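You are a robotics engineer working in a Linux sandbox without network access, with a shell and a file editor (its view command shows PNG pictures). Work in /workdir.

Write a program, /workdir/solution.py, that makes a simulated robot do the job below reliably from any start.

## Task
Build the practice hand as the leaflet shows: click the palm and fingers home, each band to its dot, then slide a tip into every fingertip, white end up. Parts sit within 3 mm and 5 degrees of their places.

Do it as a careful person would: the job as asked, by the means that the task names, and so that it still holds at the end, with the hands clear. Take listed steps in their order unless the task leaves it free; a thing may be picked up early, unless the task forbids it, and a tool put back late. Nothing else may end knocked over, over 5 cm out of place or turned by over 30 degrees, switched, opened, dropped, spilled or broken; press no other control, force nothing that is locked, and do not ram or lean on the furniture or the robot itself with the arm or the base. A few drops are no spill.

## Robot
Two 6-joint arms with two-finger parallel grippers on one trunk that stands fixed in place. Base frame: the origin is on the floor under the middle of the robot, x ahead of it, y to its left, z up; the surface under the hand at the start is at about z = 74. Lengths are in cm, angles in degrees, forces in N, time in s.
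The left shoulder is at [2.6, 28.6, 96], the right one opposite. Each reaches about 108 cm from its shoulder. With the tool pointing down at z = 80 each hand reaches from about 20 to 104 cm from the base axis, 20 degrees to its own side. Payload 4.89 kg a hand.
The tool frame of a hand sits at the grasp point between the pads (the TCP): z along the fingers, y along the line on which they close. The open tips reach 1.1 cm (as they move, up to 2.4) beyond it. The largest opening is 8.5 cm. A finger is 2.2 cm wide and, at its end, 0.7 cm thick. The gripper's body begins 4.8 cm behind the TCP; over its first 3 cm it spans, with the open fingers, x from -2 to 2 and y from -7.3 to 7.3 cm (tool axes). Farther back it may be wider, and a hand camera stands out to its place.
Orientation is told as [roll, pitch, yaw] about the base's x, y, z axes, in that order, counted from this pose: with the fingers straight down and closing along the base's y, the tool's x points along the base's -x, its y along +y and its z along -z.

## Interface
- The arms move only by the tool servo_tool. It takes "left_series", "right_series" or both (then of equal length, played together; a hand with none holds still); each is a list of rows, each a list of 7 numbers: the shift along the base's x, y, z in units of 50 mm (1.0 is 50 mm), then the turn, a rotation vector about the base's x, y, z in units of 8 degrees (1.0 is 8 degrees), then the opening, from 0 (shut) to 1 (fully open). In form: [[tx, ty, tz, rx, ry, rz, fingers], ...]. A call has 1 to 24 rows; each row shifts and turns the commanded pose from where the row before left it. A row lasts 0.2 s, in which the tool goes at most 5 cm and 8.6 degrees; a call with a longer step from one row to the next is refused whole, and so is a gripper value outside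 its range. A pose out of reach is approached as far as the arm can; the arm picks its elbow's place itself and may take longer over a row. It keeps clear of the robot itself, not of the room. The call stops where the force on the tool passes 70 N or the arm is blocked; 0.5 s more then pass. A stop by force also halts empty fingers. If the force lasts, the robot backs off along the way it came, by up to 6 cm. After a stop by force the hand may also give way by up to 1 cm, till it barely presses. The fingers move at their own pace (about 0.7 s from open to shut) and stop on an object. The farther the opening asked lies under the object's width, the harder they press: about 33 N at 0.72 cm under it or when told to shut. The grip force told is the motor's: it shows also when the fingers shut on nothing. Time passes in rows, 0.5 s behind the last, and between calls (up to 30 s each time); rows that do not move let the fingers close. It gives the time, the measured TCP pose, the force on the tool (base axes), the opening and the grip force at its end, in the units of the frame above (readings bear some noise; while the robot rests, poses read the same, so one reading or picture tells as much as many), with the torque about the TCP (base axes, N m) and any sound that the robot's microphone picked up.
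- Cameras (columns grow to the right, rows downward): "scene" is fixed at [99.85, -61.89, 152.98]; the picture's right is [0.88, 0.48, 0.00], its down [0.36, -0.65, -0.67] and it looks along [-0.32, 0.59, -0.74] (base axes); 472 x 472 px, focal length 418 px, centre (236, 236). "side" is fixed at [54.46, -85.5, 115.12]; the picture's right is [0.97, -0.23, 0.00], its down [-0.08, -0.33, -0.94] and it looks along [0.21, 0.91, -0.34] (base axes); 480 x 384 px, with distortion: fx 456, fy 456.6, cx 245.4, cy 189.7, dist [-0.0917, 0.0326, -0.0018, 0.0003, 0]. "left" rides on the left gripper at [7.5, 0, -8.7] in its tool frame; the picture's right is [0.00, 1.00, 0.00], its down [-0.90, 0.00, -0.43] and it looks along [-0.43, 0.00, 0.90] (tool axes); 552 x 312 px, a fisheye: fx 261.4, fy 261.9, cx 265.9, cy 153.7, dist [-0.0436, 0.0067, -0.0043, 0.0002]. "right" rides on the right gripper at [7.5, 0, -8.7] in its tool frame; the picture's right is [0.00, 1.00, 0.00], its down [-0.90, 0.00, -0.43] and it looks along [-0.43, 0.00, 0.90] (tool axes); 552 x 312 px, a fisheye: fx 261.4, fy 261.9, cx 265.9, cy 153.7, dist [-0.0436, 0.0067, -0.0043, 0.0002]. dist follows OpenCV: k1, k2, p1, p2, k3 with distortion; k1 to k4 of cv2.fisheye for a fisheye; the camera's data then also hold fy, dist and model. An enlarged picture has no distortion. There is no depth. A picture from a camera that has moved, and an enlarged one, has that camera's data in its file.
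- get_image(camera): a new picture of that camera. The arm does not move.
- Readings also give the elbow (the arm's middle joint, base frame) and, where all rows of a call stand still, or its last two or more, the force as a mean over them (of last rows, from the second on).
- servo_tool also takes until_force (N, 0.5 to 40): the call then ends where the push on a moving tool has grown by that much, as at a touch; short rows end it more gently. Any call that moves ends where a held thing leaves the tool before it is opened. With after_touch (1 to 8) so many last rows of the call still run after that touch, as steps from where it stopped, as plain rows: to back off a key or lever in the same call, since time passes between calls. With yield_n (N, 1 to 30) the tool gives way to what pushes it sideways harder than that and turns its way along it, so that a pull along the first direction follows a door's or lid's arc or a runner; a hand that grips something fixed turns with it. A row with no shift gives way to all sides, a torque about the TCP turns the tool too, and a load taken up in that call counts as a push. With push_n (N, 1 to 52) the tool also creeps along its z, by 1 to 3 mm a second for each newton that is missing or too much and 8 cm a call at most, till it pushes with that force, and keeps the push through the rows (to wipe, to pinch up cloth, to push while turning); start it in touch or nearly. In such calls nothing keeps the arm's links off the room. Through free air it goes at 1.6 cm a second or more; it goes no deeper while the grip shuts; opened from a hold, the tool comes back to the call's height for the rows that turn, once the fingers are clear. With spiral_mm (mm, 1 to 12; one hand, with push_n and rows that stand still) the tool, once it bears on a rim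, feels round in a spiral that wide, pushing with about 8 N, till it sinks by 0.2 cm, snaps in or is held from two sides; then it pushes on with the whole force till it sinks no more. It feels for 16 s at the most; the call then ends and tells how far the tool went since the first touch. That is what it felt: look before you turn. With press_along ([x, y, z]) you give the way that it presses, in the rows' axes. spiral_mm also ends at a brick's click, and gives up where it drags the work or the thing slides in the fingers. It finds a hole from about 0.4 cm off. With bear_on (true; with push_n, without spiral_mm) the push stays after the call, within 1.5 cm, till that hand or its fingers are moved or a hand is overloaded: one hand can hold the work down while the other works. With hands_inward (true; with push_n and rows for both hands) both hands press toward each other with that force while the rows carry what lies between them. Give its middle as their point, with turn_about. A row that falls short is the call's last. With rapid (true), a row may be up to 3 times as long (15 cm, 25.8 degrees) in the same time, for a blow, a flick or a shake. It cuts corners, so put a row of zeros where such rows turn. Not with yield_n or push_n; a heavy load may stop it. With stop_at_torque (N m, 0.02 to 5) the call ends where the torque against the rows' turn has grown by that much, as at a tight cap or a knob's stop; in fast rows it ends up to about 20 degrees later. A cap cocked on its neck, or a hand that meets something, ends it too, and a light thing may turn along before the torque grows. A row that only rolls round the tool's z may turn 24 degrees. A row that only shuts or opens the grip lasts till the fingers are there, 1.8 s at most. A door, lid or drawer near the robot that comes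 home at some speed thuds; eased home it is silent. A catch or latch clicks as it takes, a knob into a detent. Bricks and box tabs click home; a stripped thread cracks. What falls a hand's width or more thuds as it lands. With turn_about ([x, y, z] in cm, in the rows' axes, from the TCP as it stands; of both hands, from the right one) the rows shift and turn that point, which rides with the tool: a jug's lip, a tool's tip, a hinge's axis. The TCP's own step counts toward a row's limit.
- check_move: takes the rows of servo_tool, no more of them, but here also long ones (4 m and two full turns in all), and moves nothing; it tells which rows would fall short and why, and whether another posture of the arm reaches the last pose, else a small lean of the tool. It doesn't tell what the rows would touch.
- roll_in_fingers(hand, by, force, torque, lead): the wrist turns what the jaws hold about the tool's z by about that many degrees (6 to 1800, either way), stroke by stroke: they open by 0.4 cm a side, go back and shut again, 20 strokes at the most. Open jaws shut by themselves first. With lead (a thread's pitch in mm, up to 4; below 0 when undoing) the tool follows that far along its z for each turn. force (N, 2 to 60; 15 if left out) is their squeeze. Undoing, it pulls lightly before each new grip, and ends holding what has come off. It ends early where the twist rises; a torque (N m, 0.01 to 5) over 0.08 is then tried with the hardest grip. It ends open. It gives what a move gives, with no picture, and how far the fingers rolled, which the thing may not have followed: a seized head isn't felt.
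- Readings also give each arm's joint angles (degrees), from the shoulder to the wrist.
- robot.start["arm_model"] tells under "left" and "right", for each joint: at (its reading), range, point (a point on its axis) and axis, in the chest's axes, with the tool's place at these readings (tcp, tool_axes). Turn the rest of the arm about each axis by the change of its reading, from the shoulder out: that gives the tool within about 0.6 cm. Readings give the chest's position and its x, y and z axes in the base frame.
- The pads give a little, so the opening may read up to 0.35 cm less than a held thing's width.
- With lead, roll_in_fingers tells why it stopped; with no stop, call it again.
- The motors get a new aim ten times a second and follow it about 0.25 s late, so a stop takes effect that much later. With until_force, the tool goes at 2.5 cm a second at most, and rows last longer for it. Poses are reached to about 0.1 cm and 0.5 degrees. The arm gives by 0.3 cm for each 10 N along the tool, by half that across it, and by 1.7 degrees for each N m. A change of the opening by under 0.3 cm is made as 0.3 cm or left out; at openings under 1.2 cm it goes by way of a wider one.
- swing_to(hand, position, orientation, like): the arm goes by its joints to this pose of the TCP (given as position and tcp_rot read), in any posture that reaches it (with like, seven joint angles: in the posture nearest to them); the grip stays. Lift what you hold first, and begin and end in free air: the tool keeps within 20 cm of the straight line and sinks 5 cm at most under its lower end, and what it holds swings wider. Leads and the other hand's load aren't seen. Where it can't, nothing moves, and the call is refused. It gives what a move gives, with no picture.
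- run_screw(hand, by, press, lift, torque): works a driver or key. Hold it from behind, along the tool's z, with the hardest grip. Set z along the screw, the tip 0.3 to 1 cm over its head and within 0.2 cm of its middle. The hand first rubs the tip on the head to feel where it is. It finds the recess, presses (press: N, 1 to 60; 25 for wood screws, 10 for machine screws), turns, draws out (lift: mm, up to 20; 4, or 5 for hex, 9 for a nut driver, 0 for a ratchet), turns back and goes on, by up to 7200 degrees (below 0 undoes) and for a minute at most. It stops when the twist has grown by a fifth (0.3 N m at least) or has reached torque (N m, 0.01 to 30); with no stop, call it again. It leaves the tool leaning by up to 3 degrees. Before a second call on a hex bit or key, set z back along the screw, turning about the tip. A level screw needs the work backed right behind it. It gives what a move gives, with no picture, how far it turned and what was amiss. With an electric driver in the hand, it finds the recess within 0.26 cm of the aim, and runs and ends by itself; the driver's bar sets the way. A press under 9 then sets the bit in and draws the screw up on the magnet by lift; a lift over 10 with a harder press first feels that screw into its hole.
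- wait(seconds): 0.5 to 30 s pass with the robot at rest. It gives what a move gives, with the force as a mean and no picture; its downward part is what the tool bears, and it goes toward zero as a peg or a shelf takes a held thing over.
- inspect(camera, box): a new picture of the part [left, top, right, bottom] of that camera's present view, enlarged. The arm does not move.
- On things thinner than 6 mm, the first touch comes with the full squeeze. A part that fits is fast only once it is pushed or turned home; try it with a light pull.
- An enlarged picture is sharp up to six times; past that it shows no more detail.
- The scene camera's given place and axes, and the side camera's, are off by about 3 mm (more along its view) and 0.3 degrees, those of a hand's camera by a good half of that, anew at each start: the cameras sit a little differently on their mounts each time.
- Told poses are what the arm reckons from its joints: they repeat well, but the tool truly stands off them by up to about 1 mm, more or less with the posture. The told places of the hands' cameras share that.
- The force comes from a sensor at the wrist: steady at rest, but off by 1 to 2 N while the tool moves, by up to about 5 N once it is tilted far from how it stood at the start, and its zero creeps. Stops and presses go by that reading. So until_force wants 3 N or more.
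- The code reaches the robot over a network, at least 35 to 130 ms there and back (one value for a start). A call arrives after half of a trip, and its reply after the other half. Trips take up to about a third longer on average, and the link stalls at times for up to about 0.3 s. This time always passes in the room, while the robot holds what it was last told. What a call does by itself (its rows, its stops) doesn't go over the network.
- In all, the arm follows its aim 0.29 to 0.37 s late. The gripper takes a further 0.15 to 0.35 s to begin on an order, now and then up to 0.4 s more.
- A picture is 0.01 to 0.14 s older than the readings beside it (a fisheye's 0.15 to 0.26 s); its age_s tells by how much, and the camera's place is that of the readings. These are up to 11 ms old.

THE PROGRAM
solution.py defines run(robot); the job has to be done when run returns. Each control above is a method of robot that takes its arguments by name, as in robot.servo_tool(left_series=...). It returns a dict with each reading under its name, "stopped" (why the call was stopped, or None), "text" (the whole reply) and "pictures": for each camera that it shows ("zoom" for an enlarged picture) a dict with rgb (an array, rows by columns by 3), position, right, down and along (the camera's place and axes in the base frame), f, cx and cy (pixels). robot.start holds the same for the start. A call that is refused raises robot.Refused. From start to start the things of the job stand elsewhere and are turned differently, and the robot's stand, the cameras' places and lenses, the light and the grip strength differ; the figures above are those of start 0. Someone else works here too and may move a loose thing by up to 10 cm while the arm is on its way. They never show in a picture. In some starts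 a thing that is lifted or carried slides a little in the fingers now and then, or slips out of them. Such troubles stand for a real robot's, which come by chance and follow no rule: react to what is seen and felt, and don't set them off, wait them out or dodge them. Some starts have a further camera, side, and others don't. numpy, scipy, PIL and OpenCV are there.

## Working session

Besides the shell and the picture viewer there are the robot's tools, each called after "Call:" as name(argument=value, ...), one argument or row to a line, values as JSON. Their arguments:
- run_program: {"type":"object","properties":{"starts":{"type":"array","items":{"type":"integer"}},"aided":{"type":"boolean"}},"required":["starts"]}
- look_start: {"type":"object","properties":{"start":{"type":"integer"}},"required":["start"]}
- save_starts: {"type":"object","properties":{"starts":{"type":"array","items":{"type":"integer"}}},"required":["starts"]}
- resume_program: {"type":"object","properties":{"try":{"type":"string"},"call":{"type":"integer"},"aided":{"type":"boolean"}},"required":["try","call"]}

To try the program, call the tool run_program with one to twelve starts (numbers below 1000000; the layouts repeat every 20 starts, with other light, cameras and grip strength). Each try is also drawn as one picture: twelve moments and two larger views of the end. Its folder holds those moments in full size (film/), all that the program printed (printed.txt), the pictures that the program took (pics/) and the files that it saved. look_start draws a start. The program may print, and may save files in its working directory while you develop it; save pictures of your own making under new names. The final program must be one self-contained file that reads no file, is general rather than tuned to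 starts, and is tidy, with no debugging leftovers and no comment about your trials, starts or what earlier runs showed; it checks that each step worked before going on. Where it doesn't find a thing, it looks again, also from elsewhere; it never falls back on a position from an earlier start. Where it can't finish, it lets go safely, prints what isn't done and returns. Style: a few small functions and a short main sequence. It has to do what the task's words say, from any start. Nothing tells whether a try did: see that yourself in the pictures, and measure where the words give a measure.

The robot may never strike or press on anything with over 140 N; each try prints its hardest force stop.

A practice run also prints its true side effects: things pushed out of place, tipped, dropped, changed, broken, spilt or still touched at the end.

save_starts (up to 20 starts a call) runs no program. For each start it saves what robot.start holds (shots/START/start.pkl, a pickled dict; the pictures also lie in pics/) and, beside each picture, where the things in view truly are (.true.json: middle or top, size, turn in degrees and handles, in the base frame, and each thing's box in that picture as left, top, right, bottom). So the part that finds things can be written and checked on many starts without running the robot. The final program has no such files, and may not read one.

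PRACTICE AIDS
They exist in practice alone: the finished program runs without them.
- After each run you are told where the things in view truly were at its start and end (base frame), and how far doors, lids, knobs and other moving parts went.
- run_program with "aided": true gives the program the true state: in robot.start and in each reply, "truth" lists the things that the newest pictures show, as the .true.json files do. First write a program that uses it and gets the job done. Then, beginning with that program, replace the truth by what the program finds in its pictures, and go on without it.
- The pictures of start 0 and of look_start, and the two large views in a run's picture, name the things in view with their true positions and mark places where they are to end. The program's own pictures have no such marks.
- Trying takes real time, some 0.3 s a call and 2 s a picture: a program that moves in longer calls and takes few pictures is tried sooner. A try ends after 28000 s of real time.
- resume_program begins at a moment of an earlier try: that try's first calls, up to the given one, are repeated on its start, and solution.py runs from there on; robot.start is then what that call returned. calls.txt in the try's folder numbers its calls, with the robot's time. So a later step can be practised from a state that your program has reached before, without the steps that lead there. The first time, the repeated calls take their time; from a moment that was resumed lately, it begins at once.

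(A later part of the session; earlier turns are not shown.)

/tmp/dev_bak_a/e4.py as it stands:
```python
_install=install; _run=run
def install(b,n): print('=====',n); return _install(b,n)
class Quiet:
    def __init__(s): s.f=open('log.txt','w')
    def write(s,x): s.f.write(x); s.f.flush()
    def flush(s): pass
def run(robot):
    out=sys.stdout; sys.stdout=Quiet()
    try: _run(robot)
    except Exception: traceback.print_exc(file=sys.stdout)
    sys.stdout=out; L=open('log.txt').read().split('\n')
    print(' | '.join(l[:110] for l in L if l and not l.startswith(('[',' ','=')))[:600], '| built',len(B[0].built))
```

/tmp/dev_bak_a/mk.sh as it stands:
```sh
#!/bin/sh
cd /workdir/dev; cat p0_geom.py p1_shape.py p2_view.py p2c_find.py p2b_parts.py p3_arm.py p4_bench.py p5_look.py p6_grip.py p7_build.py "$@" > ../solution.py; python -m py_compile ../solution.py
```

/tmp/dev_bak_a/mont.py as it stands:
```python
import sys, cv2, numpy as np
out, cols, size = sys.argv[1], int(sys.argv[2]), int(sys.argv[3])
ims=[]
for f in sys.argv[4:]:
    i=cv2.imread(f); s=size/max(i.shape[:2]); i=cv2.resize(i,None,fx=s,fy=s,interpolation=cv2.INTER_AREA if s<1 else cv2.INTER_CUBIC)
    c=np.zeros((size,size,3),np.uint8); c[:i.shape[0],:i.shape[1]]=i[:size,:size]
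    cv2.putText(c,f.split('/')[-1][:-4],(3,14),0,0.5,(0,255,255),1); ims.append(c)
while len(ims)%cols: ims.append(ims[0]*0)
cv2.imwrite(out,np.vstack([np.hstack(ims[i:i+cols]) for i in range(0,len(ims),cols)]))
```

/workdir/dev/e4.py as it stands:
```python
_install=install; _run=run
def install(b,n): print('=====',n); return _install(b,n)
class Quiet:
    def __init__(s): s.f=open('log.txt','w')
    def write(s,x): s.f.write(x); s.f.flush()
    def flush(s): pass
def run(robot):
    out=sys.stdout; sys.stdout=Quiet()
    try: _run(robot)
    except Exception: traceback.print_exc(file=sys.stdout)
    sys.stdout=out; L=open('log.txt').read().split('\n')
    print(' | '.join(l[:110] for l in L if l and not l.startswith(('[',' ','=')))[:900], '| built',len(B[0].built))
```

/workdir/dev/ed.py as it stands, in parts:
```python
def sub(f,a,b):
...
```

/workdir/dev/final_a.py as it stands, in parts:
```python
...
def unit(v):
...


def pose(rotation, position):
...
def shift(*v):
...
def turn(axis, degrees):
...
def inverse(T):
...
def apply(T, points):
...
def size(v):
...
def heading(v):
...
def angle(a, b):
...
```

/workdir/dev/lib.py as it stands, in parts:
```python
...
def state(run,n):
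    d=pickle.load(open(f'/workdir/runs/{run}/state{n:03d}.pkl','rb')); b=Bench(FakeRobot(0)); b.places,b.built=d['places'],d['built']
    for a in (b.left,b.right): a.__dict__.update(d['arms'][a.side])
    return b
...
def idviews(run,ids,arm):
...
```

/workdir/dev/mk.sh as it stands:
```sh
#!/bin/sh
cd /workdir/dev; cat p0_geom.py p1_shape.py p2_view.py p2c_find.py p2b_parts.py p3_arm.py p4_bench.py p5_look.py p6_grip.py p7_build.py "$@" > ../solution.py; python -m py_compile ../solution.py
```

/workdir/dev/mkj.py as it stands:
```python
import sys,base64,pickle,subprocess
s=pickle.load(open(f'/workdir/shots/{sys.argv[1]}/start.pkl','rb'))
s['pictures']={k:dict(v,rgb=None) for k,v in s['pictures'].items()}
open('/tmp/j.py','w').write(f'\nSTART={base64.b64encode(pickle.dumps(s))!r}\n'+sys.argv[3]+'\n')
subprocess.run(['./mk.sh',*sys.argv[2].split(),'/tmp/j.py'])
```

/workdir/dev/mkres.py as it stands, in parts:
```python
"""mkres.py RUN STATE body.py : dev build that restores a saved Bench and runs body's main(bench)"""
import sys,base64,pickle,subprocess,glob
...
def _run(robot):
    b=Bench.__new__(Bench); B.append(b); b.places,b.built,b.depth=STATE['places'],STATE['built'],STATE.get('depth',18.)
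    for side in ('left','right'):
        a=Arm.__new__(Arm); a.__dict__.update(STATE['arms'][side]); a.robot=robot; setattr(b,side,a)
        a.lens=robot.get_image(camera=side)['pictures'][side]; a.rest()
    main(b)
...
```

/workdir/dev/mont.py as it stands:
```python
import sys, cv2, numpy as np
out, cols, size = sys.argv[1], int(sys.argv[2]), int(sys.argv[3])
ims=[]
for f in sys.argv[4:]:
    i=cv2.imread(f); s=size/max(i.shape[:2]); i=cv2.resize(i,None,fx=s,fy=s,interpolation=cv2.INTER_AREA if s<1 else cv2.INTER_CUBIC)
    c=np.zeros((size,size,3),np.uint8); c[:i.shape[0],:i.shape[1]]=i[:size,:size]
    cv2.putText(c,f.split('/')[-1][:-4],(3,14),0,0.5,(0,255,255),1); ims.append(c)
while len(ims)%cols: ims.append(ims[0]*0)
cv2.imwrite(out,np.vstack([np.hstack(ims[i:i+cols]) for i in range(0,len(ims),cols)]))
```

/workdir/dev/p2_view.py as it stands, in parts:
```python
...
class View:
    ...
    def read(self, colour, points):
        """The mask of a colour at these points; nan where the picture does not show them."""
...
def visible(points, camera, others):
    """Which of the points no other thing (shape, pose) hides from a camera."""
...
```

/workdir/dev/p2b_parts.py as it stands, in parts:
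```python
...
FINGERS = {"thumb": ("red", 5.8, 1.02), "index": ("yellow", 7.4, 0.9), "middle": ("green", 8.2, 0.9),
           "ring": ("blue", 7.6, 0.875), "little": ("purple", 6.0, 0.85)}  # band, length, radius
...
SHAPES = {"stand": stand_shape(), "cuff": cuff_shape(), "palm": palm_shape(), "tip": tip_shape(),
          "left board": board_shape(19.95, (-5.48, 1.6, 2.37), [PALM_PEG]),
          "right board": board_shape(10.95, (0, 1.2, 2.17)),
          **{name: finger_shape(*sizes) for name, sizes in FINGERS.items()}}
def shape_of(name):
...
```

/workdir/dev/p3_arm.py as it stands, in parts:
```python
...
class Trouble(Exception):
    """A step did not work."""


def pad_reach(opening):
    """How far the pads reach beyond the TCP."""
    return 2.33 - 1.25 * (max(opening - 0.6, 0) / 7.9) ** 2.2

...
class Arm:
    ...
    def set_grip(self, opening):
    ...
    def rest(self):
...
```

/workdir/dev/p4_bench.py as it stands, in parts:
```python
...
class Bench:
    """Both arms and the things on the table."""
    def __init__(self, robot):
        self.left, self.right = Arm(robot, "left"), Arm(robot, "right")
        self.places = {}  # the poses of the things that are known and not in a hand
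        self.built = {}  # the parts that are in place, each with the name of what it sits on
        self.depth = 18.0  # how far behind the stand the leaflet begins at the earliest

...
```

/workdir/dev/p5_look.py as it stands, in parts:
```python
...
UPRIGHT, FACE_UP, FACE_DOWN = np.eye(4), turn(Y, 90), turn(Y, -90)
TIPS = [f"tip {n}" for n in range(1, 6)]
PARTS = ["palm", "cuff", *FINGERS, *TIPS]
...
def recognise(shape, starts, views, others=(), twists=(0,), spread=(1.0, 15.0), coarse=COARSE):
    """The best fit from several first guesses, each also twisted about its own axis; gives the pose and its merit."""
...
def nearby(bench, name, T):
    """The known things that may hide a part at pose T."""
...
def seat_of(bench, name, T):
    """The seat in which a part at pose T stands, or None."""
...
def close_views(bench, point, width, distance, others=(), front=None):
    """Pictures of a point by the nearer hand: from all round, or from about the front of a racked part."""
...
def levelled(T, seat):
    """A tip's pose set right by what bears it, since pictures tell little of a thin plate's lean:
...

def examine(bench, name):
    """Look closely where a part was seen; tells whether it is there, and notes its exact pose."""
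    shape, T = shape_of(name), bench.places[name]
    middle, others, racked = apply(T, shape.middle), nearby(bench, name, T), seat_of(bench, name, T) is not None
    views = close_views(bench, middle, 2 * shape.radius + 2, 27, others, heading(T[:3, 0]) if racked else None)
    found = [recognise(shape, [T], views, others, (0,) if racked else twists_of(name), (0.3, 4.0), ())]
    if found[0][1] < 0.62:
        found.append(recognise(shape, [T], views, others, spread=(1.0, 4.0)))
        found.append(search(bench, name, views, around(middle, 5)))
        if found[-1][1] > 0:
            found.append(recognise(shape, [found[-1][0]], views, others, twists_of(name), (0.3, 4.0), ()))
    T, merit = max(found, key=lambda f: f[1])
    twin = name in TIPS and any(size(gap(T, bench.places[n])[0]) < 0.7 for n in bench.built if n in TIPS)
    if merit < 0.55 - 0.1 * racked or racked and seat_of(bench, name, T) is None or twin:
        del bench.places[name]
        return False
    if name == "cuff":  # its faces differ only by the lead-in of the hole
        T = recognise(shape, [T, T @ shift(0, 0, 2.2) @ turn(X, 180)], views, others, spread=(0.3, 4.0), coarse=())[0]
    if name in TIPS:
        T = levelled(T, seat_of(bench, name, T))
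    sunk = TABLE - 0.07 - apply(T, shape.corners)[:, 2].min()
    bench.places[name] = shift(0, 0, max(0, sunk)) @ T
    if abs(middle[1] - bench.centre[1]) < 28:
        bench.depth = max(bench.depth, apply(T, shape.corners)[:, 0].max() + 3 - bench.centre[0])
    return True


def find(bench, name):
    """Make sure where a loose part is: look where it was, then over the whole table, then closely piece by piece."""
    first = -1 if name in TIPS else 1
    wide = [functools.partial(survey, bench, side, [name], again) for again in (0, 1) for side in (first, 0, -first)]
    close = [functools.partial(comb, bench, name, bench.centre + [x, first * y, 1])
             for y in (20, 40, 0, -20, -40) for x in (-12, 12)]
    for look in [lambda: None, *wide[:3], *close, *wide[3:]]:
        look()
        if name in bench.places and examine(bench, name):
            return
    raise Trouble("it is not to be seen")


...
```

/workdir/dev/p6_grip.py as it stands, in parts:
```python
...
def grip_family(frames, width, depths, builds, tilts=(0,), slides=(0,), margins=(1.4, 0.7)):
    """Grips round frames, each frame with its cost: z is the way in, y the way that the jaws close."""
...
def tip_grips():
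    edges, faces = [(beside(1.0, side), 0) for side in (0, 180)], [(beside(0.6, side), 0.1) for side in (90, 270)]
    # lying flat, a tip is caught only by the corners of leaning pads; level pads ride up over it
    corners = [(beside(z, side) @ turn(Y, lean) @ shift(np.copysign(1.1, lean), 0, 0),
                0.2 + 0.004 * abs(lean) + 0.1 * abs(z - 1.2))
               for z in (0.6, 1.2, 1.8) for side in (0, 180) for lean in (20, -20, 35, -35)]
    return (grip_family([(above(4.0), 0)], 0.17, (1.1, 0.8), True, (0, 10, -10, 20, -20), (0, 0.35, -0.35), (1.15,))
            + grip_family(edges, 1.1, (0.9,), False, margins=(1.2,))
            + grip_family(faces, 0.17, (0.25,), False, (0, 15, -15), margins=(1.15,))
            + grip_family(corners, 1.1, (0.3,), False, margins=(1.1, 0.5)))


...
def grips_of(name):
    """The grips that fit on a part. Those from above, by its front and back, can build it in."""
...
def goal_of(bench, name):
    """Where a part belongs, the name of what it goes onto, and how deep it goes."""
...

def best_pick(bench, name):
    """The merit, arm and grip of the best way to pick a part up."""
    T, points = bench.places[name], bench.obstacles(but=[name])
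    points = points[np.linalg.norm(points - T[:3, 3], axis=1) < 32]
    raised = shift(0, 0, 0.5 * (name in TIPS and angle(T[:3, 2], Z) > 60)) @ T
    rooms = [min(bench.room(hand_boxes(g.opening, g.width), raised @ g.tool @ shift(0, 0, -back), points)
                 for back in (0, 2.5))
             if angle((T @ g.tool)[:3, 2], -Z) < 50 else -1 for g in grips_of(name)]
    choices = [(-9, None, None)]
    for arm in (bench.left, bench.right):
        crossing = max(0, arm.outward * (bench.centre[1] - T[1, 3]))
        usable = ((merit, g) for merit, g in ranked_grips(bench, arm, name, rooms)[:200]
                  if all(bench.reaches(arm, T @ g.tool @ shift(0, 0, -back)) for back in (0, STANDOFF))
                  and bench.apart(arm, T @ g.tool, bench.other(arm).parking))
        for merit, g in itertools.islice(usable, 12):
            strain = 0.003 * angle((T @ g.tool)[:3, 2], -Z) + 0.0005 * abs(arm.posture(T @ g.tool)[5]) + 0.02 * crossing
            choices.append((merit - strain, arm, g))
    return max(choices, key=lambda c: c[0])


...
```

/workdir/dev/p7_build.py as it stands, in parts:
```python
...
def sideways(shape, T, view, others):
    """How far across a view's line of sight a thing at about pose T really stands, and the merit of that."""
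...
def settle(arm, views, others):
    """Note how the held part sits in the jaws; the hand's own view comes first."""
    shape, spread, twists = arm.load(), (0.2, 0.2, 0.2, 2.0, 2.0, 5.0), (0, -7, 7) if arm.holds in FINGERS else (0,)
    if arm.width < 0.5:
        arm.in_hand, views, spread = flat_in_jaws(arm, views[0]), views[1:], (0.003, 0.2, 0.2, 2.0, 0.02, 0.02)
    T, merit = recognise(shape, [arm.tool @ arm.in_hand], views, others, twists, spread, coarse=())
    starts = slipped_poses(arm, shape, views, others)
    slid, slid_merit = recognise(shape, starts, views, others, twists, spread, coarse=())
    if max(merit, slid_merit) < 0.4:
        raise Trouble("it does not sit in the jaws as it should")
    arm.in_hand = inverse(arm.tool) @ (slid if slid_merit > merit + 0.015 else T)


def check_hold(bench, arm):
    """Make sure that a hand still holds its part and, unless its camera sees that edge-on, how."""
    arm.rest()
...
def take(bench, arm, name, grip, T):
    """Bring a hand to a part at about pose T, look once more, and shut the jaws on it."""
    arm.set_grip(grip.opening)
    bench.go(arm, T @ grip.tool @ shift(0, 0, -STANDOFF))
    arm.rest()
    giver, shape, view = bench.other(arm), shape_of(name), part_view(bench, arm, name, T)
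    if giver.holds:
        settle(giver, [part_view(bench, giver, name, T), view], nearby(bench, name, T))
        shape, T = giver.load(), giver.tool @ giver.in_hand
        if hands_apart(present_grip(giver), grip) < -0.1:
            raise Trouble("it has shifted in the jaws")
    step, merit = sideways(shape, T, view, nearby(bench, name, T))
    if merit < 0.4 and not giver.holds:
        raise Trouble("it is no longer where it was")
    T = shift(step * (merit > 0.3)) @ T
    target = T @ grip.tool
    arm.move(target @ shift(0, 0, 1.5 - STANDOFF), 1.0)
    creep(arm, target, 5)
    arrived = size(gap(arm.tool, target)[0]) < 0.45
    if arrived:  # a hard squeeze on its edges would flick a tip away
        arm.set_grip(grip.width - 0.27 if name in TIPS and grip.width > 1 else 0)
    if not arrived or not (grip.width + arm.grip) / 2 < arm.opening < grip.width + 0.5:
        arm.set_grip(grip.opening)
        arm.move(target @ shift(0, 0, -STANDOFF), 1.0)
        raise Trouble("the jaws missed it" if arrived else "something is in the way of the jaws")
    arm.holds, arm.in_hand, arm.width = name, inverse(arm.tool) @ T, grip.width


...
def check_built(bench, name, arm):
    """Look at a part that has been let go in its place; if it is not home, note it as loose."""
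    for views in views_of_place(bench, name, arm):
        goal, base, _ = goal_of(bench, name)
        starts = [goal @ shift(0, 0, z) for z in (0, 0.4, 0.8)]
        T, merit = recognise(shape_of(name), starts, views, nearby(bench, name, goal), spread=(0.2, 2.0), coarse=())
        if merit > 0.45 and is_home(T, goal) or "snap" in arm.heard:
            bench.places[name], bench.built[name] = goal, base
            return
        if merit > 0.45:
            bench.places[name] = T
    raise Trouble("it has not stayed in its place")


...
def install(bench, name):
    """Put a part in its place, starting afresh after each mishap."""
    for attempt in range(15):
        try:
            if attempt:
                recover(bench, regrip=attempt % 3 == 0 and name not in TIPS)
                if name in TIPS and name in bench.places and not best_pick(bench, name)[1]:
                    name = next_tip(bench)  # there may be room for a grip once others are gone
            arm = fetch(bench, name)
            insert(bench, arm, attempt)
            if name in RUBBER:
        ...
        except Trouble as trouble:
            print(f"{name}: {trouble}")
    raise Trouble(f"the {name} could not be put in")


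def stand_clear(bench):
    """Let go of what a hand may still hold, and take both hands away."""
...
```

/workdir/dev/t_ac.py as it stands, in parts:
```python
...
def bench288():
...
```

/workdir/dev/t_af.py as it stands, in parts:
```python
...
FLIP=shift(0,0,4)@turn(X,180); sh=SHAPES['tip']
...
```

```bash
cd /workdir/dev; python - <<'E'
from ed import *
sub('p3_arm.py','''    """A step did not work."""
''','''    """A step did not work."""


class Lost(Trouble):
    """A search of the whole table did not find a part."""
''')
sub('p4_bench.py','''        self.depth = 18.0''','''        self.balked = []  # the poses at which a hand has failed to take a part
        self.depth = 18.0''')
sub('p5_look.py','''TIPS = [f"tip''','''END_OVER_END = shift(0, 0, 4) @ turn(X, 180)  # swaps the ends of a tip
TIPS = [f"tip''')
sub('p5_look.py','''def examine(bench, name):''','''def ends_swapped(T, views, others):
    """Whether the views show a tip the other way round than pose T has it.
    Its foot should be as pink as its middle, and its top should not."""
    votes = 0.0
    zones = [apply(T, np.mgrid[0:1, -0.3:0.31:0.3, z:z + 0.61:0.3].reshape(3, -1).T) for z in (0.3, 1.7, 3.1)]
    for view in views:
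        foot, middle, top = (view.read("pink", p[visible(p + 0.3 * unit(view.pose[:3, 3] - p), view.pose, others)])
                             for p in zones)
        half = np.nansum(middle) / len(zones[1]) / 2
        votes += np.nansum(foot - half) - np.nansum(top - half)
    return votes < -1.5


def examine(bench, name):''')
sub('p5_look.py','''    if name in TIPS:
        T = levelled(T, seat_of(bench, name, T))
''','''    if name in TIPS:
        T = T @ END_OVER_END if ends_swapped(T, views, others) else T
        T = levelled(T, seat_of(bench, name, T))
''')
sub('p5_look.py','''    raise Trouble("it is not to be seen")''','''    raise Lost("it is not to be seen")''')
sub('p6_grip.py','''            + grip_family(edges, 1.1,''','''            + grip_family([(turn(Z, 90), 0.3)], 0.17, (0.8,), False, (0, 10, -10), margins=(1.15,))
            + grip_family(edges, 1.1,''')
sub('p6_grip.py','''def best_pick(bench, name):''','''def is_worth_trying(bench, T):
    """Whether a hand at a pose comes steeply enough from above, and has not failed there before."""
    return angle(T[:3, 2], -Z) < 50 and not any(
        size(T[:3, 3] - old[:3, 3]) < 0.35 and abs(T[:3, :3].T @ old[:3, :3]).trace() > 2.97 for old in bench.balked)


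def best_pick(bench, name):''')
sub('p6_grip.py','''             if angle((T @ g.tool)[:3, 2], -Z) < 50 else -1 for g''','''             if is_worth_trying(bench, T @ g.tool) else -1 for g''')
sub('p7_build.py','''    arm.in_hand = inverse(arm.tool) @ (slid if slid_merit > merit + 0.015 else T)
''','''    arm.in_hand = inverse(arm.tool) @ (slid if slid_merit > merit + 0.015 else T)
    if arm.holds in TIPS and ends_swapped(arm.tool @ arm.in_hand, views, others):
        arm.in_hand = arm.in_hand @ END_OVER_END
        raise Trouble("it is the wrong way round in the jaws")
''')
sub('p7_build.py','''< grip.width + 0.5:
        arm.set_grip(grip.opening)
''','''< grip.width + 0.5:
        bench.balked.append(target)
        arm.set_grip(grip.opening)
''')
sub('p7_build.py','''        starts = [goal @ shift(0, 0, z) for z in (0, 0.4, 0.8)]
        T, merit = recognise(shape_of(name), starts, views, nearby(bench, name, goal), spread=(0.2, 2.0), coarse=())
''','''        starts, others = [goal @ shift(0, 0, z) for z in (0, 0.4, 0.8)], nearby(bench, name, goal)
        if name in TIPS and ends_swapped(goal, views, others):
            bench.places[name] = goal @ END_OVER_END
            raise Trouble("its white end is down")
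        T, merit = recognise(shape_of(name), starts, views, others, spread=(0.2, 2.0), coarse=())
''')
sub('p7_build.py','''    for attempt in range(15):
        try:
''','''    vain_searches = 0
    for attempt in range(15):
        try:
''')
sub('p7_build.py','''            print(f"{name}: {trouble}")
''','''            print(f"{name}: {trouble}")
            vain_searches += isinstance(trouble, Lost)
            if vain_searches == 3:
                break
''')
sub('lib.py',"b.places,b.built=d['places'],d['built']","b.places,b.built=d['places'],d['built']; b.balked=[]")
sub('mkres.py',"STATE.get('depth',18.)","STATE.get('depth',18.); b.balked=[]")
E
awk 'length>120' p[0-7]*.py
cat > t_ag.py <<'E'
from t_ac import *
from t_af import votes
b=bench288(); R='060_start288'; sh=SHAPES['tip']; b.right.cast=b.left.cast=np.array([.981,1.01,1.01])
cv=idviews(R,(620,624,628),b.right)
T=pose(np.eye(3),[66.8,-12.78,74.5])@turn(Z,heading([65.6-66.8,-16.6+12.78]))@turn(Y,90)@turn(Z,90)
for S in (T,T@FLIP):
  for kw in (dict(spread=(0.3,4.0),coarse=()),dict(spread=(1.0,4.0))):
    U,m=recognise(sh,[S],cv,(),**kw); print(round(m,2),votes(U,cv,()),ends_swapped(U,cv,()))
for n in TIPS[:4]: g=goal_of(b,n); b.places[n]=g[0]; b.built[n]=g[1]
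goal=goal_of(b,'tip 5')[0]; o=nearby(b,'tip 5',goal)
for ids in ((672,673),(677,678),(682,683),(695,698)):
    vs=idviews(R,ids,b.left)
    for v in vs:
        st,m=sideways(SHAPES['middle'],b.places['middle'],v,nearby(b,'middle',b.places['middle'])+[(sh,goal)]); v.pose=shift(-st*(m>.4))@v.pose
    print(ids,votes(goal,vs,o),recognise(sh,[goal],vs,o,spread=(0.2,2.0),coarse=())[1],[round(votes(b.places[n],vs,nearby(b,n,b.places[n])),1) for n in TIPS[:4]])
b.places['tip 5']=goal@FLIP; m,arm,g=best_pick(b,'tip 5'); print(m,arm and arm.side,g)
print(len(grips_of('tip 1')))
E
python t_ag.py
```

```text
0.63 10.457914 False
0.63 15.383353 False
0.6 -12.11794 True
0.63 -17.974094 True
(672, 673) -9.684779 0.7051705373614404 [np.float32(2.0), np.float32(4.5), np.float32(11.4), np.float32(6.1)]
(677, 678) -9.697573 0.6610120407155576 [np.float32(0.0), np.float32(3.3), np.float32(11.4), np.float32(6.1)]
(682, 683) -10.073206 0.6432504626659469 [np.float32(0.0), np.float32(3.5), np.float32(8.1), np.float32(6.3)]
(695, 698) -10.174734 0.5968144686553231 [np.float32(2.1), np.float32(6.6), np.float32(7.7), np.float32(10.6)]
0.16613110858456326 left Grip(tool=array([[-0.  ,  1.  ,  0.  ,  0.  ],
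       [-1.  , -0.  ,  0.  ,  0.  ],
       [ 0.  ,  0.  ,  1.  , -1.53],
       [ 0.  ,  0.  ,  0.  ,  1.  ]]), width=0.17, opening=1.3199999999999998, cost=0.3, builds=False)
178
```

```bash
cd /workdir/dev; cat > j5.py <<'E'

import base64
def _run(robot):
    s = pickle.loads(base64.b64decode(START)); s['pictures']={k:dict(v,rgb=np.zeros((312,552,3),np.uint8)) for k,v in s['pictures'].items()}
    class R: start = s
    b=Bench(R)
    for a in (b.left,b.right): a.robot=robot; a.rest(); a.grip=a.opening; a.cast=np.array([.981,1.01,1.01]); a.heard=''
    b.places['stand']=shift(73.3,-1,73.95); b.places['left board']=shift(69.3,28.2,73.95); b.places['right board']=shift(70.3,-30,73.95)@turn(Z,-21)
    for n in ('cuff','palm',*FINGERS,*TIPS[:4]): g=goal_of(b,n); b.places[n]=g[0]; b.built[n]=g[1]
    body(b)
    stand_clear(b)
    views=close_views(b,b.centre+18*Z,16,27,(),0)
E
ls ../shots | tr '\n' ' '
```

```text
0 1 10 11 12 13 14 15 16 163 168 17 18 19 2 243 261 3 4 5 6 7 8 9 
```

Call:
save_starts(
  starts=[288,280],
)

```text
shots/288: start.pkl, pics/000_scene.true.json, pics/000_right.true.json, pics/000_left.true.json, pics/000_side.true.json
shots/280: start.pkl, pics/000_scene.true.json, pics/000_right.true.json, pics/000_left.true.json, pics/000_side.true.json
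```

```bash
cd /workdir/dev; python mkj.py 288 "dbg.py e4.py j5.py" "
def body(b):
    try: check_built(b,'tip 5',b.left)
    except Trouble as t: print('check:',t); recover(b)
    install(b,'tip 5')
"
```

```text
(no output)
```

Call:
resume_program(
  try="060_start288",
  call=614,
)

```text
start 288: the program ran to its end; ended at 1956 s after 381 calls; force stops 0; side effects: none; picture: runs/062_start288/film.png
truly, at the start (base frame, cm): hand stand middle [73.3, -1.0, 77.1], turned -90.0 degrees; gold wrist cuff middle [80.0, 43.6, 75.1], turned 171.0 degrees; long french tip middle [73.8, -20.6, 77.0], turned -111.0 degrees; long french tip middle [72.0, -25.3, 77.0], turned -111.0 degrees; long french tip middle [70.4, -30.0, 77.0], turned -111.0 degrees; long french tip middle [68.6, -34.7, 77.0], turned -111.0 degrees; long french tip middle [66.7, -39.3, 77.0], turned -111.0 degrees; practice palm middle [80.0, 21.2, 76.4], turned 122.0 degrees; practice thumb middle [57.1, 14.7, 75.0], turned 58.0 degrees; index finger middle [63.8, 18.2, 79.4], turned -90.0 degrees; middle finger middle [63.8, 23.2, 79.8], turned -90.0 degrees; ring finger middle [63.8, 38.2, 79.5], turned -90.0 degrees; little finger middle [63.8, 28.2, 78.7], turned -90.0 degrees; right practice hand parts board middle [70.3, -30.0, 75.1], turned -111.0 degrees; left practice hand parts board middle [69.3, 28.2, 75.3], turned -90.0 degrees
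truly, at the end (base frame, cm): hand stand middle [73.3, -1.0, 77.1], turned -90.0 degrees; gold wrist cuff middle [73.3, -1.0, 76.7], turned -90.0 degrees; long french tip middle [73.0, -2.1, 94.9], turned -90.0 degrees; long french tip middle [73.0, 2.3, 94.7], turned -90.0 degrees; long french tip middle [73.0, 4.8, 88.5], turned -91.0 degrees; long french tip middle [73.0, -4.3, 93.3], turned -91.0 degrees; long french tip middle [73.0, 0.1, 95.5], turned 89.0 degrees; practice palm middle [73.3, 0.3, 82.7], turned -90.0 degrees; practice thumb middle [73.3, 4.8, 85.2], turned -90.0 degrees; index finger middle [73.3, 2.3, 90.6], turned -91.0 degrees; middle finger middle [73.3, 0.1, 91.0], turned -90.0 degrees; ring finger middle [73.3, -2.1, 90.7], turned -91.0 degrees; little finger middle [73.3, -4.3, 89.9], turned -91.0 degrees; right practice hand parts board middle [70.4, -30.1, 75.1], turned -111.0 degrees; practice hand leaflet middle [107.6, -10.6, 87.3], turned -92.0 degrees
check: its white end is down | tip 5: no hand gets a good grip on it | tip 5: it does not go in | tip 5: it does not go in | tip 5: the left hand did not get to its place (stopped in row 23 (left hand): the held thing left the tool; th | built 12
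```

```bash
cd /workdir; grep -v "sideways" runs/062_start288/log.txt | cut -c1-200 | head -120; cd dev; python mont.py ../v/a.png 3 400 $(ls ../runs/062_start288/pics/*_zoom.png | sort -t/ -k5 -n | tail -3)
```

```text
check: its white end is down
[3] recover/follow_stand merit 0.65 moved [-0.07  0.15 -0.  ] [-0.   -0.   -0.24] []
[4] recover/follow_stand merit 0.44 moved [ 0.03  0.02 -0.  ] [-0.    0.   -1.16] []
===== tip 5
[5] pick/examine merit 0.57 moved [-0.07  0.17 -0.15] [ 0.76  0.75 -3.03] []
[6] pick/examine merit 0.67 moved [-0.18  0.17  0.  ] [-0.87  0.48 -0.94] []
[7] pick/examine merit 0.39 moved [ 0.46 -0.5  -0.07] [   6.87  -18.14 -151.84] []
[8] pick/examine merit 0.33 moved [ 0.02 -0.14  0.15] [-2.28  1.11  3.88] []
  t1236 pick/take/creep left 12 {'until_force': 5} went [ 0.    0.02 -3.47] at [73.02  0.28 98.97] F [ 0.2  0.4 -0.4] open 1.27 0.1 
  t1238 pick/take left 2 {} went [-0.01  0.    0.01] at [73.01  0.28 98.98] F [-0.1  0.4 -0.5] open 0.19 29.8 
[10] hand_over/take/settle merit 0.86 moved [0.11 0.03 0.08] [-0.2  -0.83  0.55] [0.19]
[11] hand_over/take/settle merit 0.86 moved [-0.01  0.03  0.04] [-0.2  -0.84  0.55] [0.19]
  t1268 hand_over/take/creep right 12 {'until_force': 5} went [ 0.98  2.12 -2.75] at [62.58 -2.3  82.36] F [ 0.2 -0.8  0.8] open 2.19 0.0 
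[15] hand_over/take/settle merit 0.63 moved [0.04 0.03 0.02] [ 2.15 -1.9  -3.06] [1.08]
[16] hand_over/take/settle merit 0.68 moved [ 0.05 -0.03  0.01] [1.71 1.28 1.29] [1.08]
  t1298 hand_over/take/creep left 12 {'until_force': 5} went [ 0.98 -1.92 -2.72] at [65.01 -5.47 83.93] F [-1.1  0.9  1.9] open 1.27 0.1 
  t1300 hand_over/take left 2 {} went [ 0.    0.01 -0.01] at [65.01 -5.46 83.92] F [-1.   1.7  1.9] open 0.19 29.7 
[18] hand_over/take/settle merit 0.28 moved [ 0.04 -0.    0.01] [-0.24 -0.99  0.65] [0.19]
[19] hand_over/take/settle merit 0.86 moved [-0.02 -0.   -0.01] [ 0.16  0.68 -0.44] [0.19]
  t1341 hand_over/take/creep right 12 {'until_force': 5} went [ 0.99  1.96 -2.6 ] at [63.02 -2.72 82.35] F [ 0.9 -1.1  1.2] open 2.24 0.1 
[23] hand_over/take/settle merit 0.56 moved [ 0.04 -0.03 -0.08] [ 1.04 -2.84 -1.79] [1.08]
[24] hand_over/take/settle merit 0.60 moved [0.13 0.03 0.03] [ 0.94 -0.47 -3.7 ] [1.08]
  t1374 hand_over/take/creep left 12 {'until_force': 5} went [-0.06 -3.15 -1.66] at [62.17  1.93 87.5 ] F [-1.6  3.8  2.5] open 2.19 0.2 
[27] hand_over/check_hold/settle merit 0.41 moved [-0.04 -0.01 -0.07] [0.22 0.23 3.95] [1.11]
[28] hand_over/check_hold/settle merit 0.54 moved [-0.03 -0.08 -0.05] [0.21 1.12 3.56] [1.11]
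[30] hand_over/take/settle merit 0.16 moved [ 0.08  0.04 -0.12] [0.76 3.56 2.91] [1.11]
[31] hand_over/take/settle merit 0.63 moved [ 0.05 -0.05 -0.16] [8.02 0.15 0.62] [1.11]
  t1405 hand_over/take/creep right 12 {'until_force': 5} went [ 0.02  3.34 -0.96] at [62.4  -2.15 85.82] F [ 2.2 -2.5  1.2] open 2.19 0.6 
  t1427 put_down/creep right 23 {'until_force': 4} went [-0.03  0.03 -4.28] at [ 60.12 -12.93  76.65] F [ 0.7  0.4 -0.4] open 1.08 17.2 stopped in row 23 (right hand): FORCE's line, as far along as th
tip 5: no hand gets a good grip on it
[34] recover/follow_stand merit 0.65 moved [-0.01 -0.02 -0.01] [-0.   -0.    0.89] []
[35] recover/follow_stand merit 0.42 moved [-0.01  0.02 -0.01] [0.   0.   0.03] []
[36] pick/examine merit 0.82 moved [ 0.02  0.12 -0.37] [  2.78 -20.56  -0.89] []
  t1488 pick/take/creep right 12 {'until_force': 5} went [-1.16  0.04 -3.07] at [ 58.06 -12.88  76.63] F [1.6 1.7 4.2] open 2.19 0.1 
[40] hand_over/take/settle merit 0.73 moved [0.04 0.   0.03] [ 0.35 -0.14 -0.13] [1.08]
[41] hand_over/take/settle merit 0.73 moved [0.04 0.   0.03] [ 0.38 -0.15 -0.12] [1.08]
  t1522 hand_over/take/creep left 12 {'until_force': 5} went [ 0.78 -2.04 -2.75] at [61.82  1.95 83.99] F [-1.2  1.6  1.6] open 1.32 0.1 
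  t1523 hand_over/take left 2 {} went [ 0.01  0.04 -0.01] at [61.83  1.99 83.98] F [-1.3  2.7  1.6] open 0.19 29.7 
[45] insert/measure/settle merit 0.81 moved [ 0.    0.16 -0.08] [-0.85  0.01  0.  ] [0.19]
[46] insert/measure/settle merit 0.81 moved [0.   0.04 0.04] [-0.86  0.01  0.  ] [0.19]
  t1565 insert/creep left 20 {'until_force': 4} went [ 5.75 -0.23 -0.37] at [ 72.85   0.08 100.38] F [-0.3  0.7 -0.6] open 0.19 29.3 
[49] insert/measure/settle merit 0.84 moved [-0.   -0.24  0.11] [ 0.19 -0.    0.  ] [0.19]
[50] insert/measure/settle merit 0.84 moved [-0.   -0.   -0.01] [ 0.15 -0.    0.  ] [0.19]
  t1571 insert left 16 {'until_force': 4} went [ 0.14  0.35 -0.82] at [72.98  0.43 99.57] F [ 0.2 -0.5 -0.8] open 0.19 29.5 stopped in row 12 (left hand): FORCE's line, as far along as the tool got
  t1573 insert/push left 8 {'push_n': 5, 'press_along': [0, 0, -1]} went [-0.01 -0.09 -0.16] at [72.97  0.34 99.41] F [-0.1 -1.8  3.6] open 0.19 29.9 
  t1575 insert/push left 8 {'push_n': 5, 'press_along': [0, 0, -1]} went [ 0.03 -0.03 -0.05] at [73.    0.31 99.36] F [-1.1 -2.7  5.9] open 0.19 29.5 
[53] insert/measure/settle merit 0.74 moved [-0.   -0.    0.05] [-0.21  0.01  0.  ] [0.19]
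[54] insert/measure/settle merit 0.74 moved [-0.   -0.    0.05] [-0.21  0.01  0.  ] [0.19]
  t1582 insert left 11 {'until_force': 4} went [ 0.08  0.01 -0.26] at [73.01  0.42 99.55] F [ 0.2 -0.6 -0.9] open 0.19 29.3 stopped in row 7 (left hand): FORCE's line, as far along as the tool got
  t1584 insert/push left 8 {'push_n': 5, 'press_along': [0, 0, -1]} went [-0.02 -0.08 -0.14] at [72.99  0.34 99.41] F [-0.3 -2.9  3.9] open 0.19 29.8 
[57] insert/measure/settle merit 0.86 moved [-0.   -0.01  0.01] [-0.07  0.    0.  ] [0.19]
[58] insert/measure/settle merit 0.86 moved [0.   0.02 0.02] [-3.07  0.07  0.01] [0.19]
  t1590 insert left 11 {'until_force': 4} went [ 0.14  0.01 -0.17] at [73.04  0.45 99.61] F [-0.5  0.4 -0.8] open 0.19 29.4 stopped in row 6 (left hand): FORCE's line, as far along as the tool got
  t1592 insert/push left 8 {'push_n': 5, 'press_along': [0, 0, -1]} went [ 0.    0.01 -0.01] at [73.04  0.46 99.6 ] F [-0.9  0.5  4.3] open 0.19 29.3 
tip 5: it does not go in
[59] recover/follow_stand merit 0.70 moved [ 0.18 -0.15  0.02] [ 0.  -0.   0.7] [0.19]
[60] recover/follow_stand merit 0.45 moved [ 0.01 -0.05  0.01] [0.   0.01 0.68] [0.19]
[63] insert/measure/settle merit 0.73 moved [-0.   -0.11 -0.05] [ 0.44 -0.01 -0.  ] [0.19]
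[64] insert/measure/settle merit 0.72 moved [ 0.    0.03 -0.05] [-1.28  0.02  0.01] [0.19]
  t1641 insert/creep left 20 {'until_force': 4} went [ 5.74 -0.01 -0.36] at [ 72.82   0.41 100.32] F [-0.3  0.6 -0.9] open 0.19 29.2 
[67] insert/measure/settle merit 0.30 moved [0.   0.03 0.19] [-1.17  0.01  0.  ] [0.19]
[68] insert/measure/settle merit 0.74 moved [ 0.    0.08 -0.02] [-2.62  0.01  0.  ] [0.19]
  t1646 insert left 19 {'until_force': 4} went [ 0.28  0.21 -0.42] at [73.1   0.62 99.91] F [-1.2  0.2 -1. ] open 0.19 29.4 stopped in row 9 (left hand): FORCE's line, as far along as the tool got
  t1648 insert/push left 8 {'push_n': 5, 'press_along': [0, 0, -1]} went [ 0.    0.   -0.31] at [73.1   0.62 99.6 ] F [-1.8  0.1  4.9] open 0.19 30.1 
  t1650 insert/push left 8 {'push_n': 5, 'press_along': [0, 0, -1]} went [ 0.   -0.01  0.  ] at [73.1   0.61 99.6 ] F [-1.7  0.1  4.7] open 0.19 29.7 
[71] insert/measure/settle merit 0.73 moved [ 0.    0.07 -0.01] [ 0.78 -0.01 -0.  ] [0.19]
[72] insert/measure/settle merit 0.74 moved [-0.   -0.02  0.03] [-1.93  0.03  0.01] [0.19]
  t1656 insert left 13 {'until_force': 4} went [ 0.11  0.09 -0.12] at [73.11  0.67 99.61] F [-1.2  0.6 -0.4] open 0.19 29.7 stopped in row 4 (left hand): FORCE's line, as far along as the tool got
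  t1658 insert/push left 8 {'push_n': 5, 'press_along': [0, 0, -1]} went [-0.07 -0.01 -0.02] at [73.04  0.66 99.59] F [-0.7  0.7  5.2] open 0.19 29.8 
[75] insert/measure/settle merit 0.77 moved [-0.   -0.03  0.  ] [-0.03  0.   -0.  ] [0.19]
[76] insert/measure/settle merit 0.78 moved [0.   0.01 0.03] [-2.91  0.03 -0.01] [0.19]
  t1665 insert left 14 {'until_force': 4} went [ 0.19  0.06 -0.09] at [73.15  0.73 99.67] F [-2.3 -0.1 -0.9] open 0.19 30.0 stopped in row 6 (left hand): FORCE's line, as far along as the tool got
  t1667 insert/push left 8 {'push_n': 5, 'press_along': [0, 0, -1]} went [-0.04  0.03 -0.06] at [73.11  0.76 99.61] F [-3.5  0.2  4.6] open 0.19 29.5 
tip 5: it does not go in
[77] recover/follow_stand merit 0.69 moved [-0.03  0.05  0.01] [ 0.   -0.    0.03] [0.19]
[78] recover/follow_stand merit 0.46 moved [ 0.02 -0.05  0.01] [ 0.    0.01 -0.12] [0.19]
[79] hand_over/take/settle merit 0.13 moved [ 0.19 -0.01  0.05] [-0.32 -0.93  0.89] [0.19]
[80] hand_over/take/settle merit 0.84 moved [-0.01 -0.02 -0.02] [-0.33 -0.96  0.92] [0.19]
  t1724 hand_over/take/creep right 12 {'until_force': 5} went [ 0.86  2.36 -2.19] at [62.4  -9.43 82.14] F [ 0.  -0.6  0.4] open 2.24 0.1 
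[84] hand_over/take/settle merit 0.81 moved [-0.08 -0.09 -0.06] [-0.35  2.14  0.88] [1.08]
[85] hand_over/take/settle merit 0.79 moved [-0.1  -0.07 -0.01] [-2.42  1.62 -0.38] [1.08]
  t1758 hand_over/take/creep left 12 {'until_force': 5} went [ 0.64 -2.55 -2.44] at [61.97  1.42 83.82] F [-1.9  2.9  2.2] open 1.27 0.1 
  t1759 hand_over/take left 2 {} went [ 0.01  0.03 -0.02] at [61.98  1.45 83.8 ] F [-1.1  4.2  2.3] open 0.19 29.4 
  t1776 insert left 77 {} went [ 1.37 -0.37  8.82] at [63.34  1.05 92.65] F [-1.4  2.1  1.3] open 0.0 28.9 heard: thud | stopped in row 23 (left hand): the held thing left the tool; the commanded pose
tip 5: the left hand did not get to its place (stopped in row 23 (left hand): the held thing left the tool; the commanded pose is now the measured one)
[87] recover/follow_stand merit 0.64 moved [-0.21  0.19 -0.01] [ 0.   -0.    0.17] []
[88] recover/follow_stand merit 0.42 moved [ 0.01  0.   -0.  ] [ 0.    0.   -0.52] []
[89] pick/examine merit 0.68 moved [-0.14  0.16 -0.35] [ 0.23  2.61 -0.02] []
  t1846 pick/take/creep right 12 {'until_force': 5} went [ 0.11  2.07 -2.77] at [72.53 -7.63 77.98] F [1.4 0.  0.4] open 2.16 0.1 
[93] hand_over/take/settle merit 0.78 moved [ 0.08 -0.16 -0.01] [ 0.28 -0.92  1.64] [1.11]
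[94] hand_over/take/settle merit 0.78 moved [ 0.08 -0.27 -0.08] [-2.93 -0.42  1.73] [1.11]
  t1877 hand_over/take/creep left 12 {'until_force': 5} went [ 0.16 -3.12 -1.56] at [59.3  -4.88 83.26] F [-2.   3.8  2.6] open 1.27 0.1 
  t1879 hand_over/take left 2 {} went [ 0.    0.01 -0.01] at [59.3  -4.87 83.25] F [-1.7  4.1  2.7] open 0.19 29.3 
[98] insert/measure/settle merit 0.81 moved [0.   0.17 0.01] [ 0.41 -0.01  0.  ] [0.19]
[99] insert/measure/settle merit 0.81 moved [0.   0.07 0.01] [-2.59  0.06 -0.  ] [0.19]
  t1920 insert/creep left 20 {'until_force': 4} went [ 5.81 -0.22 -0.33] at [ 72.86  -0.02 100.63] F [-0.2  1.3 -0.5] open 0.19 29.7 
[102] insert/measure/settle merit 0.79 moved [-0.    0.03  0.1 ] [ 0.06 -0.    0.  ] [0.19]
[103] insert/measure/settle merit 0.79 moved [0.   0.05 0.08] [-2.93  0.04 -0.01] [0.19]
  t1926 insert left 16 {'until_force': 4} went [ 0.17  0.06 -1.63] at [73.04  0.05 99.  ] F [ 0.8  0.6 -0.2] open 0.19 29.4 stopped in row 16 (left hand): FORCE's line, as far along as the tool got
  t1928 insert/push left 8 {'push_n': 5, 'press_along': [0, 0, -1]} went [ 0.01  0.   -0.01] at [73.05  0.05 98.99] F [0.3 1.  5. ] open 0.19 29.7 
[106] check_built merit 0.62 moved [-0.02 -0.3   0.2 ] [ 0.6  -0.48  0.41] []
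[109] check_built merit 0.51 moved [-0.05 -0.06  0.14] [2.19 2.81 1.6 ] []
```

View /workdir/v/a.png

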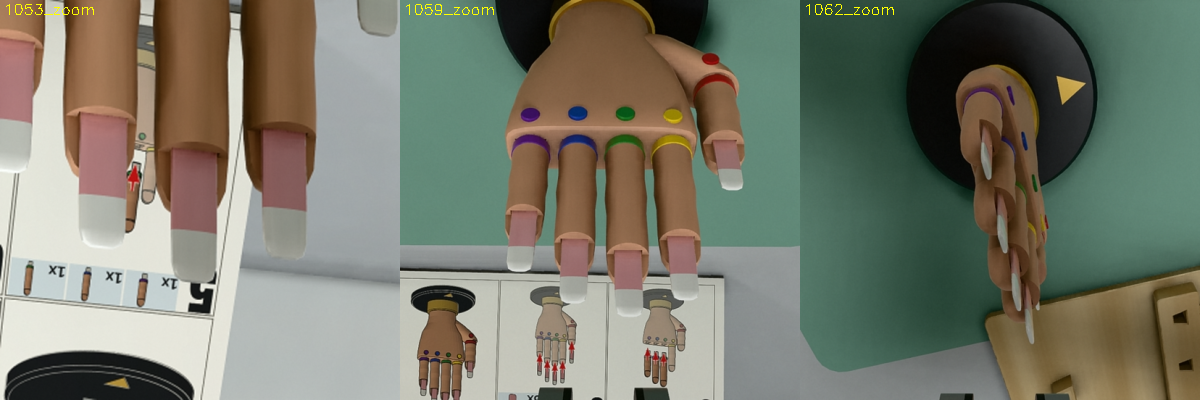

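```bash
cd /workdir/dev; ./mk.sh; cp ../solution.py clean_v5.py; wc -l ../solution.py; awk 'length>120' p[0-7]*.py; python3 -c "import ast;ast.parse(open('/workdir/solution.py').read())"; diff clean_v4.py clean_v5.py
```

```text
1766 ../solution.py
524a525,528
> class Lost(Trouble):
>     """A search of the whole table did not find a part."""
> 
> 
720a725
>         self.balked = []  # the poses at which a hand has failed to take a part
839a845
> END_OVER_END = shift(0, 0, 4) @ turn(X, 180)  # swaps the ends of a tip
1018a1025,1037
> def ends_swapped(T, views, others):
>     """Whether the views show a tip the other way round than pose T has it.
>     Its foot should be as pink as its middle, and its top should not."""
>     votes = 0.0
>     zones = [apply(T, np.mgrid[0:1, -0.3:0.31:0.3, z:z + 0.61:0.3].reshape(3, -1).T) for z in (0.3, 1.7, 3.1)]
>     for view in views:
>         foot, middle, top = (view.read("pink", p[visible(p + 0.3 * unit(view.pose[:3, 3] - p), view.pose, others)])
>                              for p in zones)
>         half = np.nansum(middle) / len(zones[1]) / 2
>         votes += np.nansum(foot - half) - np.nansum(top - half)
>     return votes < -1.5
> 
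> 
1037a1057
>         T = T @ END_OVER_END if ends_swapped(T, views, others) else T
1056c1076
<     raise Trouble("it is not to be seen")
---
>     raise Lost("it is not to be seen")
1141a1162
>             + grip_family([(turn(Z, 90), 0.3)], 0.17, (0.8,), False, (0, 10, -10), margins=(1.15,))
1212a1234,1239
> def is_worth_trying(bench, T):
>     """Whether a hand at a pose comes steeply enough from above, and has not failed there before."""
>     return angle(T[:3, 2], -Z) < 50 and not any(
>         size(T[:3, 3] - old[:3, 3]) < 0.35 and abs(T[:3, :3].T @ old[:3, :3]).trace() > 2.97 for old in bench.balked)
> 
> 
1220c1247
<              if angle((T @ g.tool)[:3, 2], -Z) < 50 else -1 for g in grips_of(name)]
---
>              if is_worth_trying(bench, T @ g.tool) else -1 for g in grips_of(name)]
1354a1382,1384
>     if arm.holds in TIPS and ends_swapped(arm.tool @ arm.in_hand, views, others):
>         arm.in_hand = arm.in_hand @ END_OVER_END
>         raise Trouble("it is the wrong way round in the jaws")
1395a1426
>         bench.balked.append(target)
1635,1636c1666,1670
<         starts = [goal @ shift(0, 0, z) for z in (0, 0.4, 0.8)]
<         T, merit = recognise(shape_of(name), starts, views, nearby(bench, name, goal), spread=(0.2, 2.0), coarse=())
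---
>         starts, others = [goal @ shift(0, 0, z) for z in (0, 0.4, 0.8)], nearby(bench, name, goal)
>         if name in TIPS and ends_swapped(goal, views, others):
>             bench.places[name] = goal @ END_OVER_END
>             raise Trouble("its white end is down")
>         T, merit = recognise(shape_of(name), starts, views, others, spread=(0.2, 2.0), coarse=())
1686a1721
>     vain_searches = 0
1701a1737,1739
>             vain_searches += isinstance(trouble, Lost)
>             if vain_searches == 3:
>                 break
```

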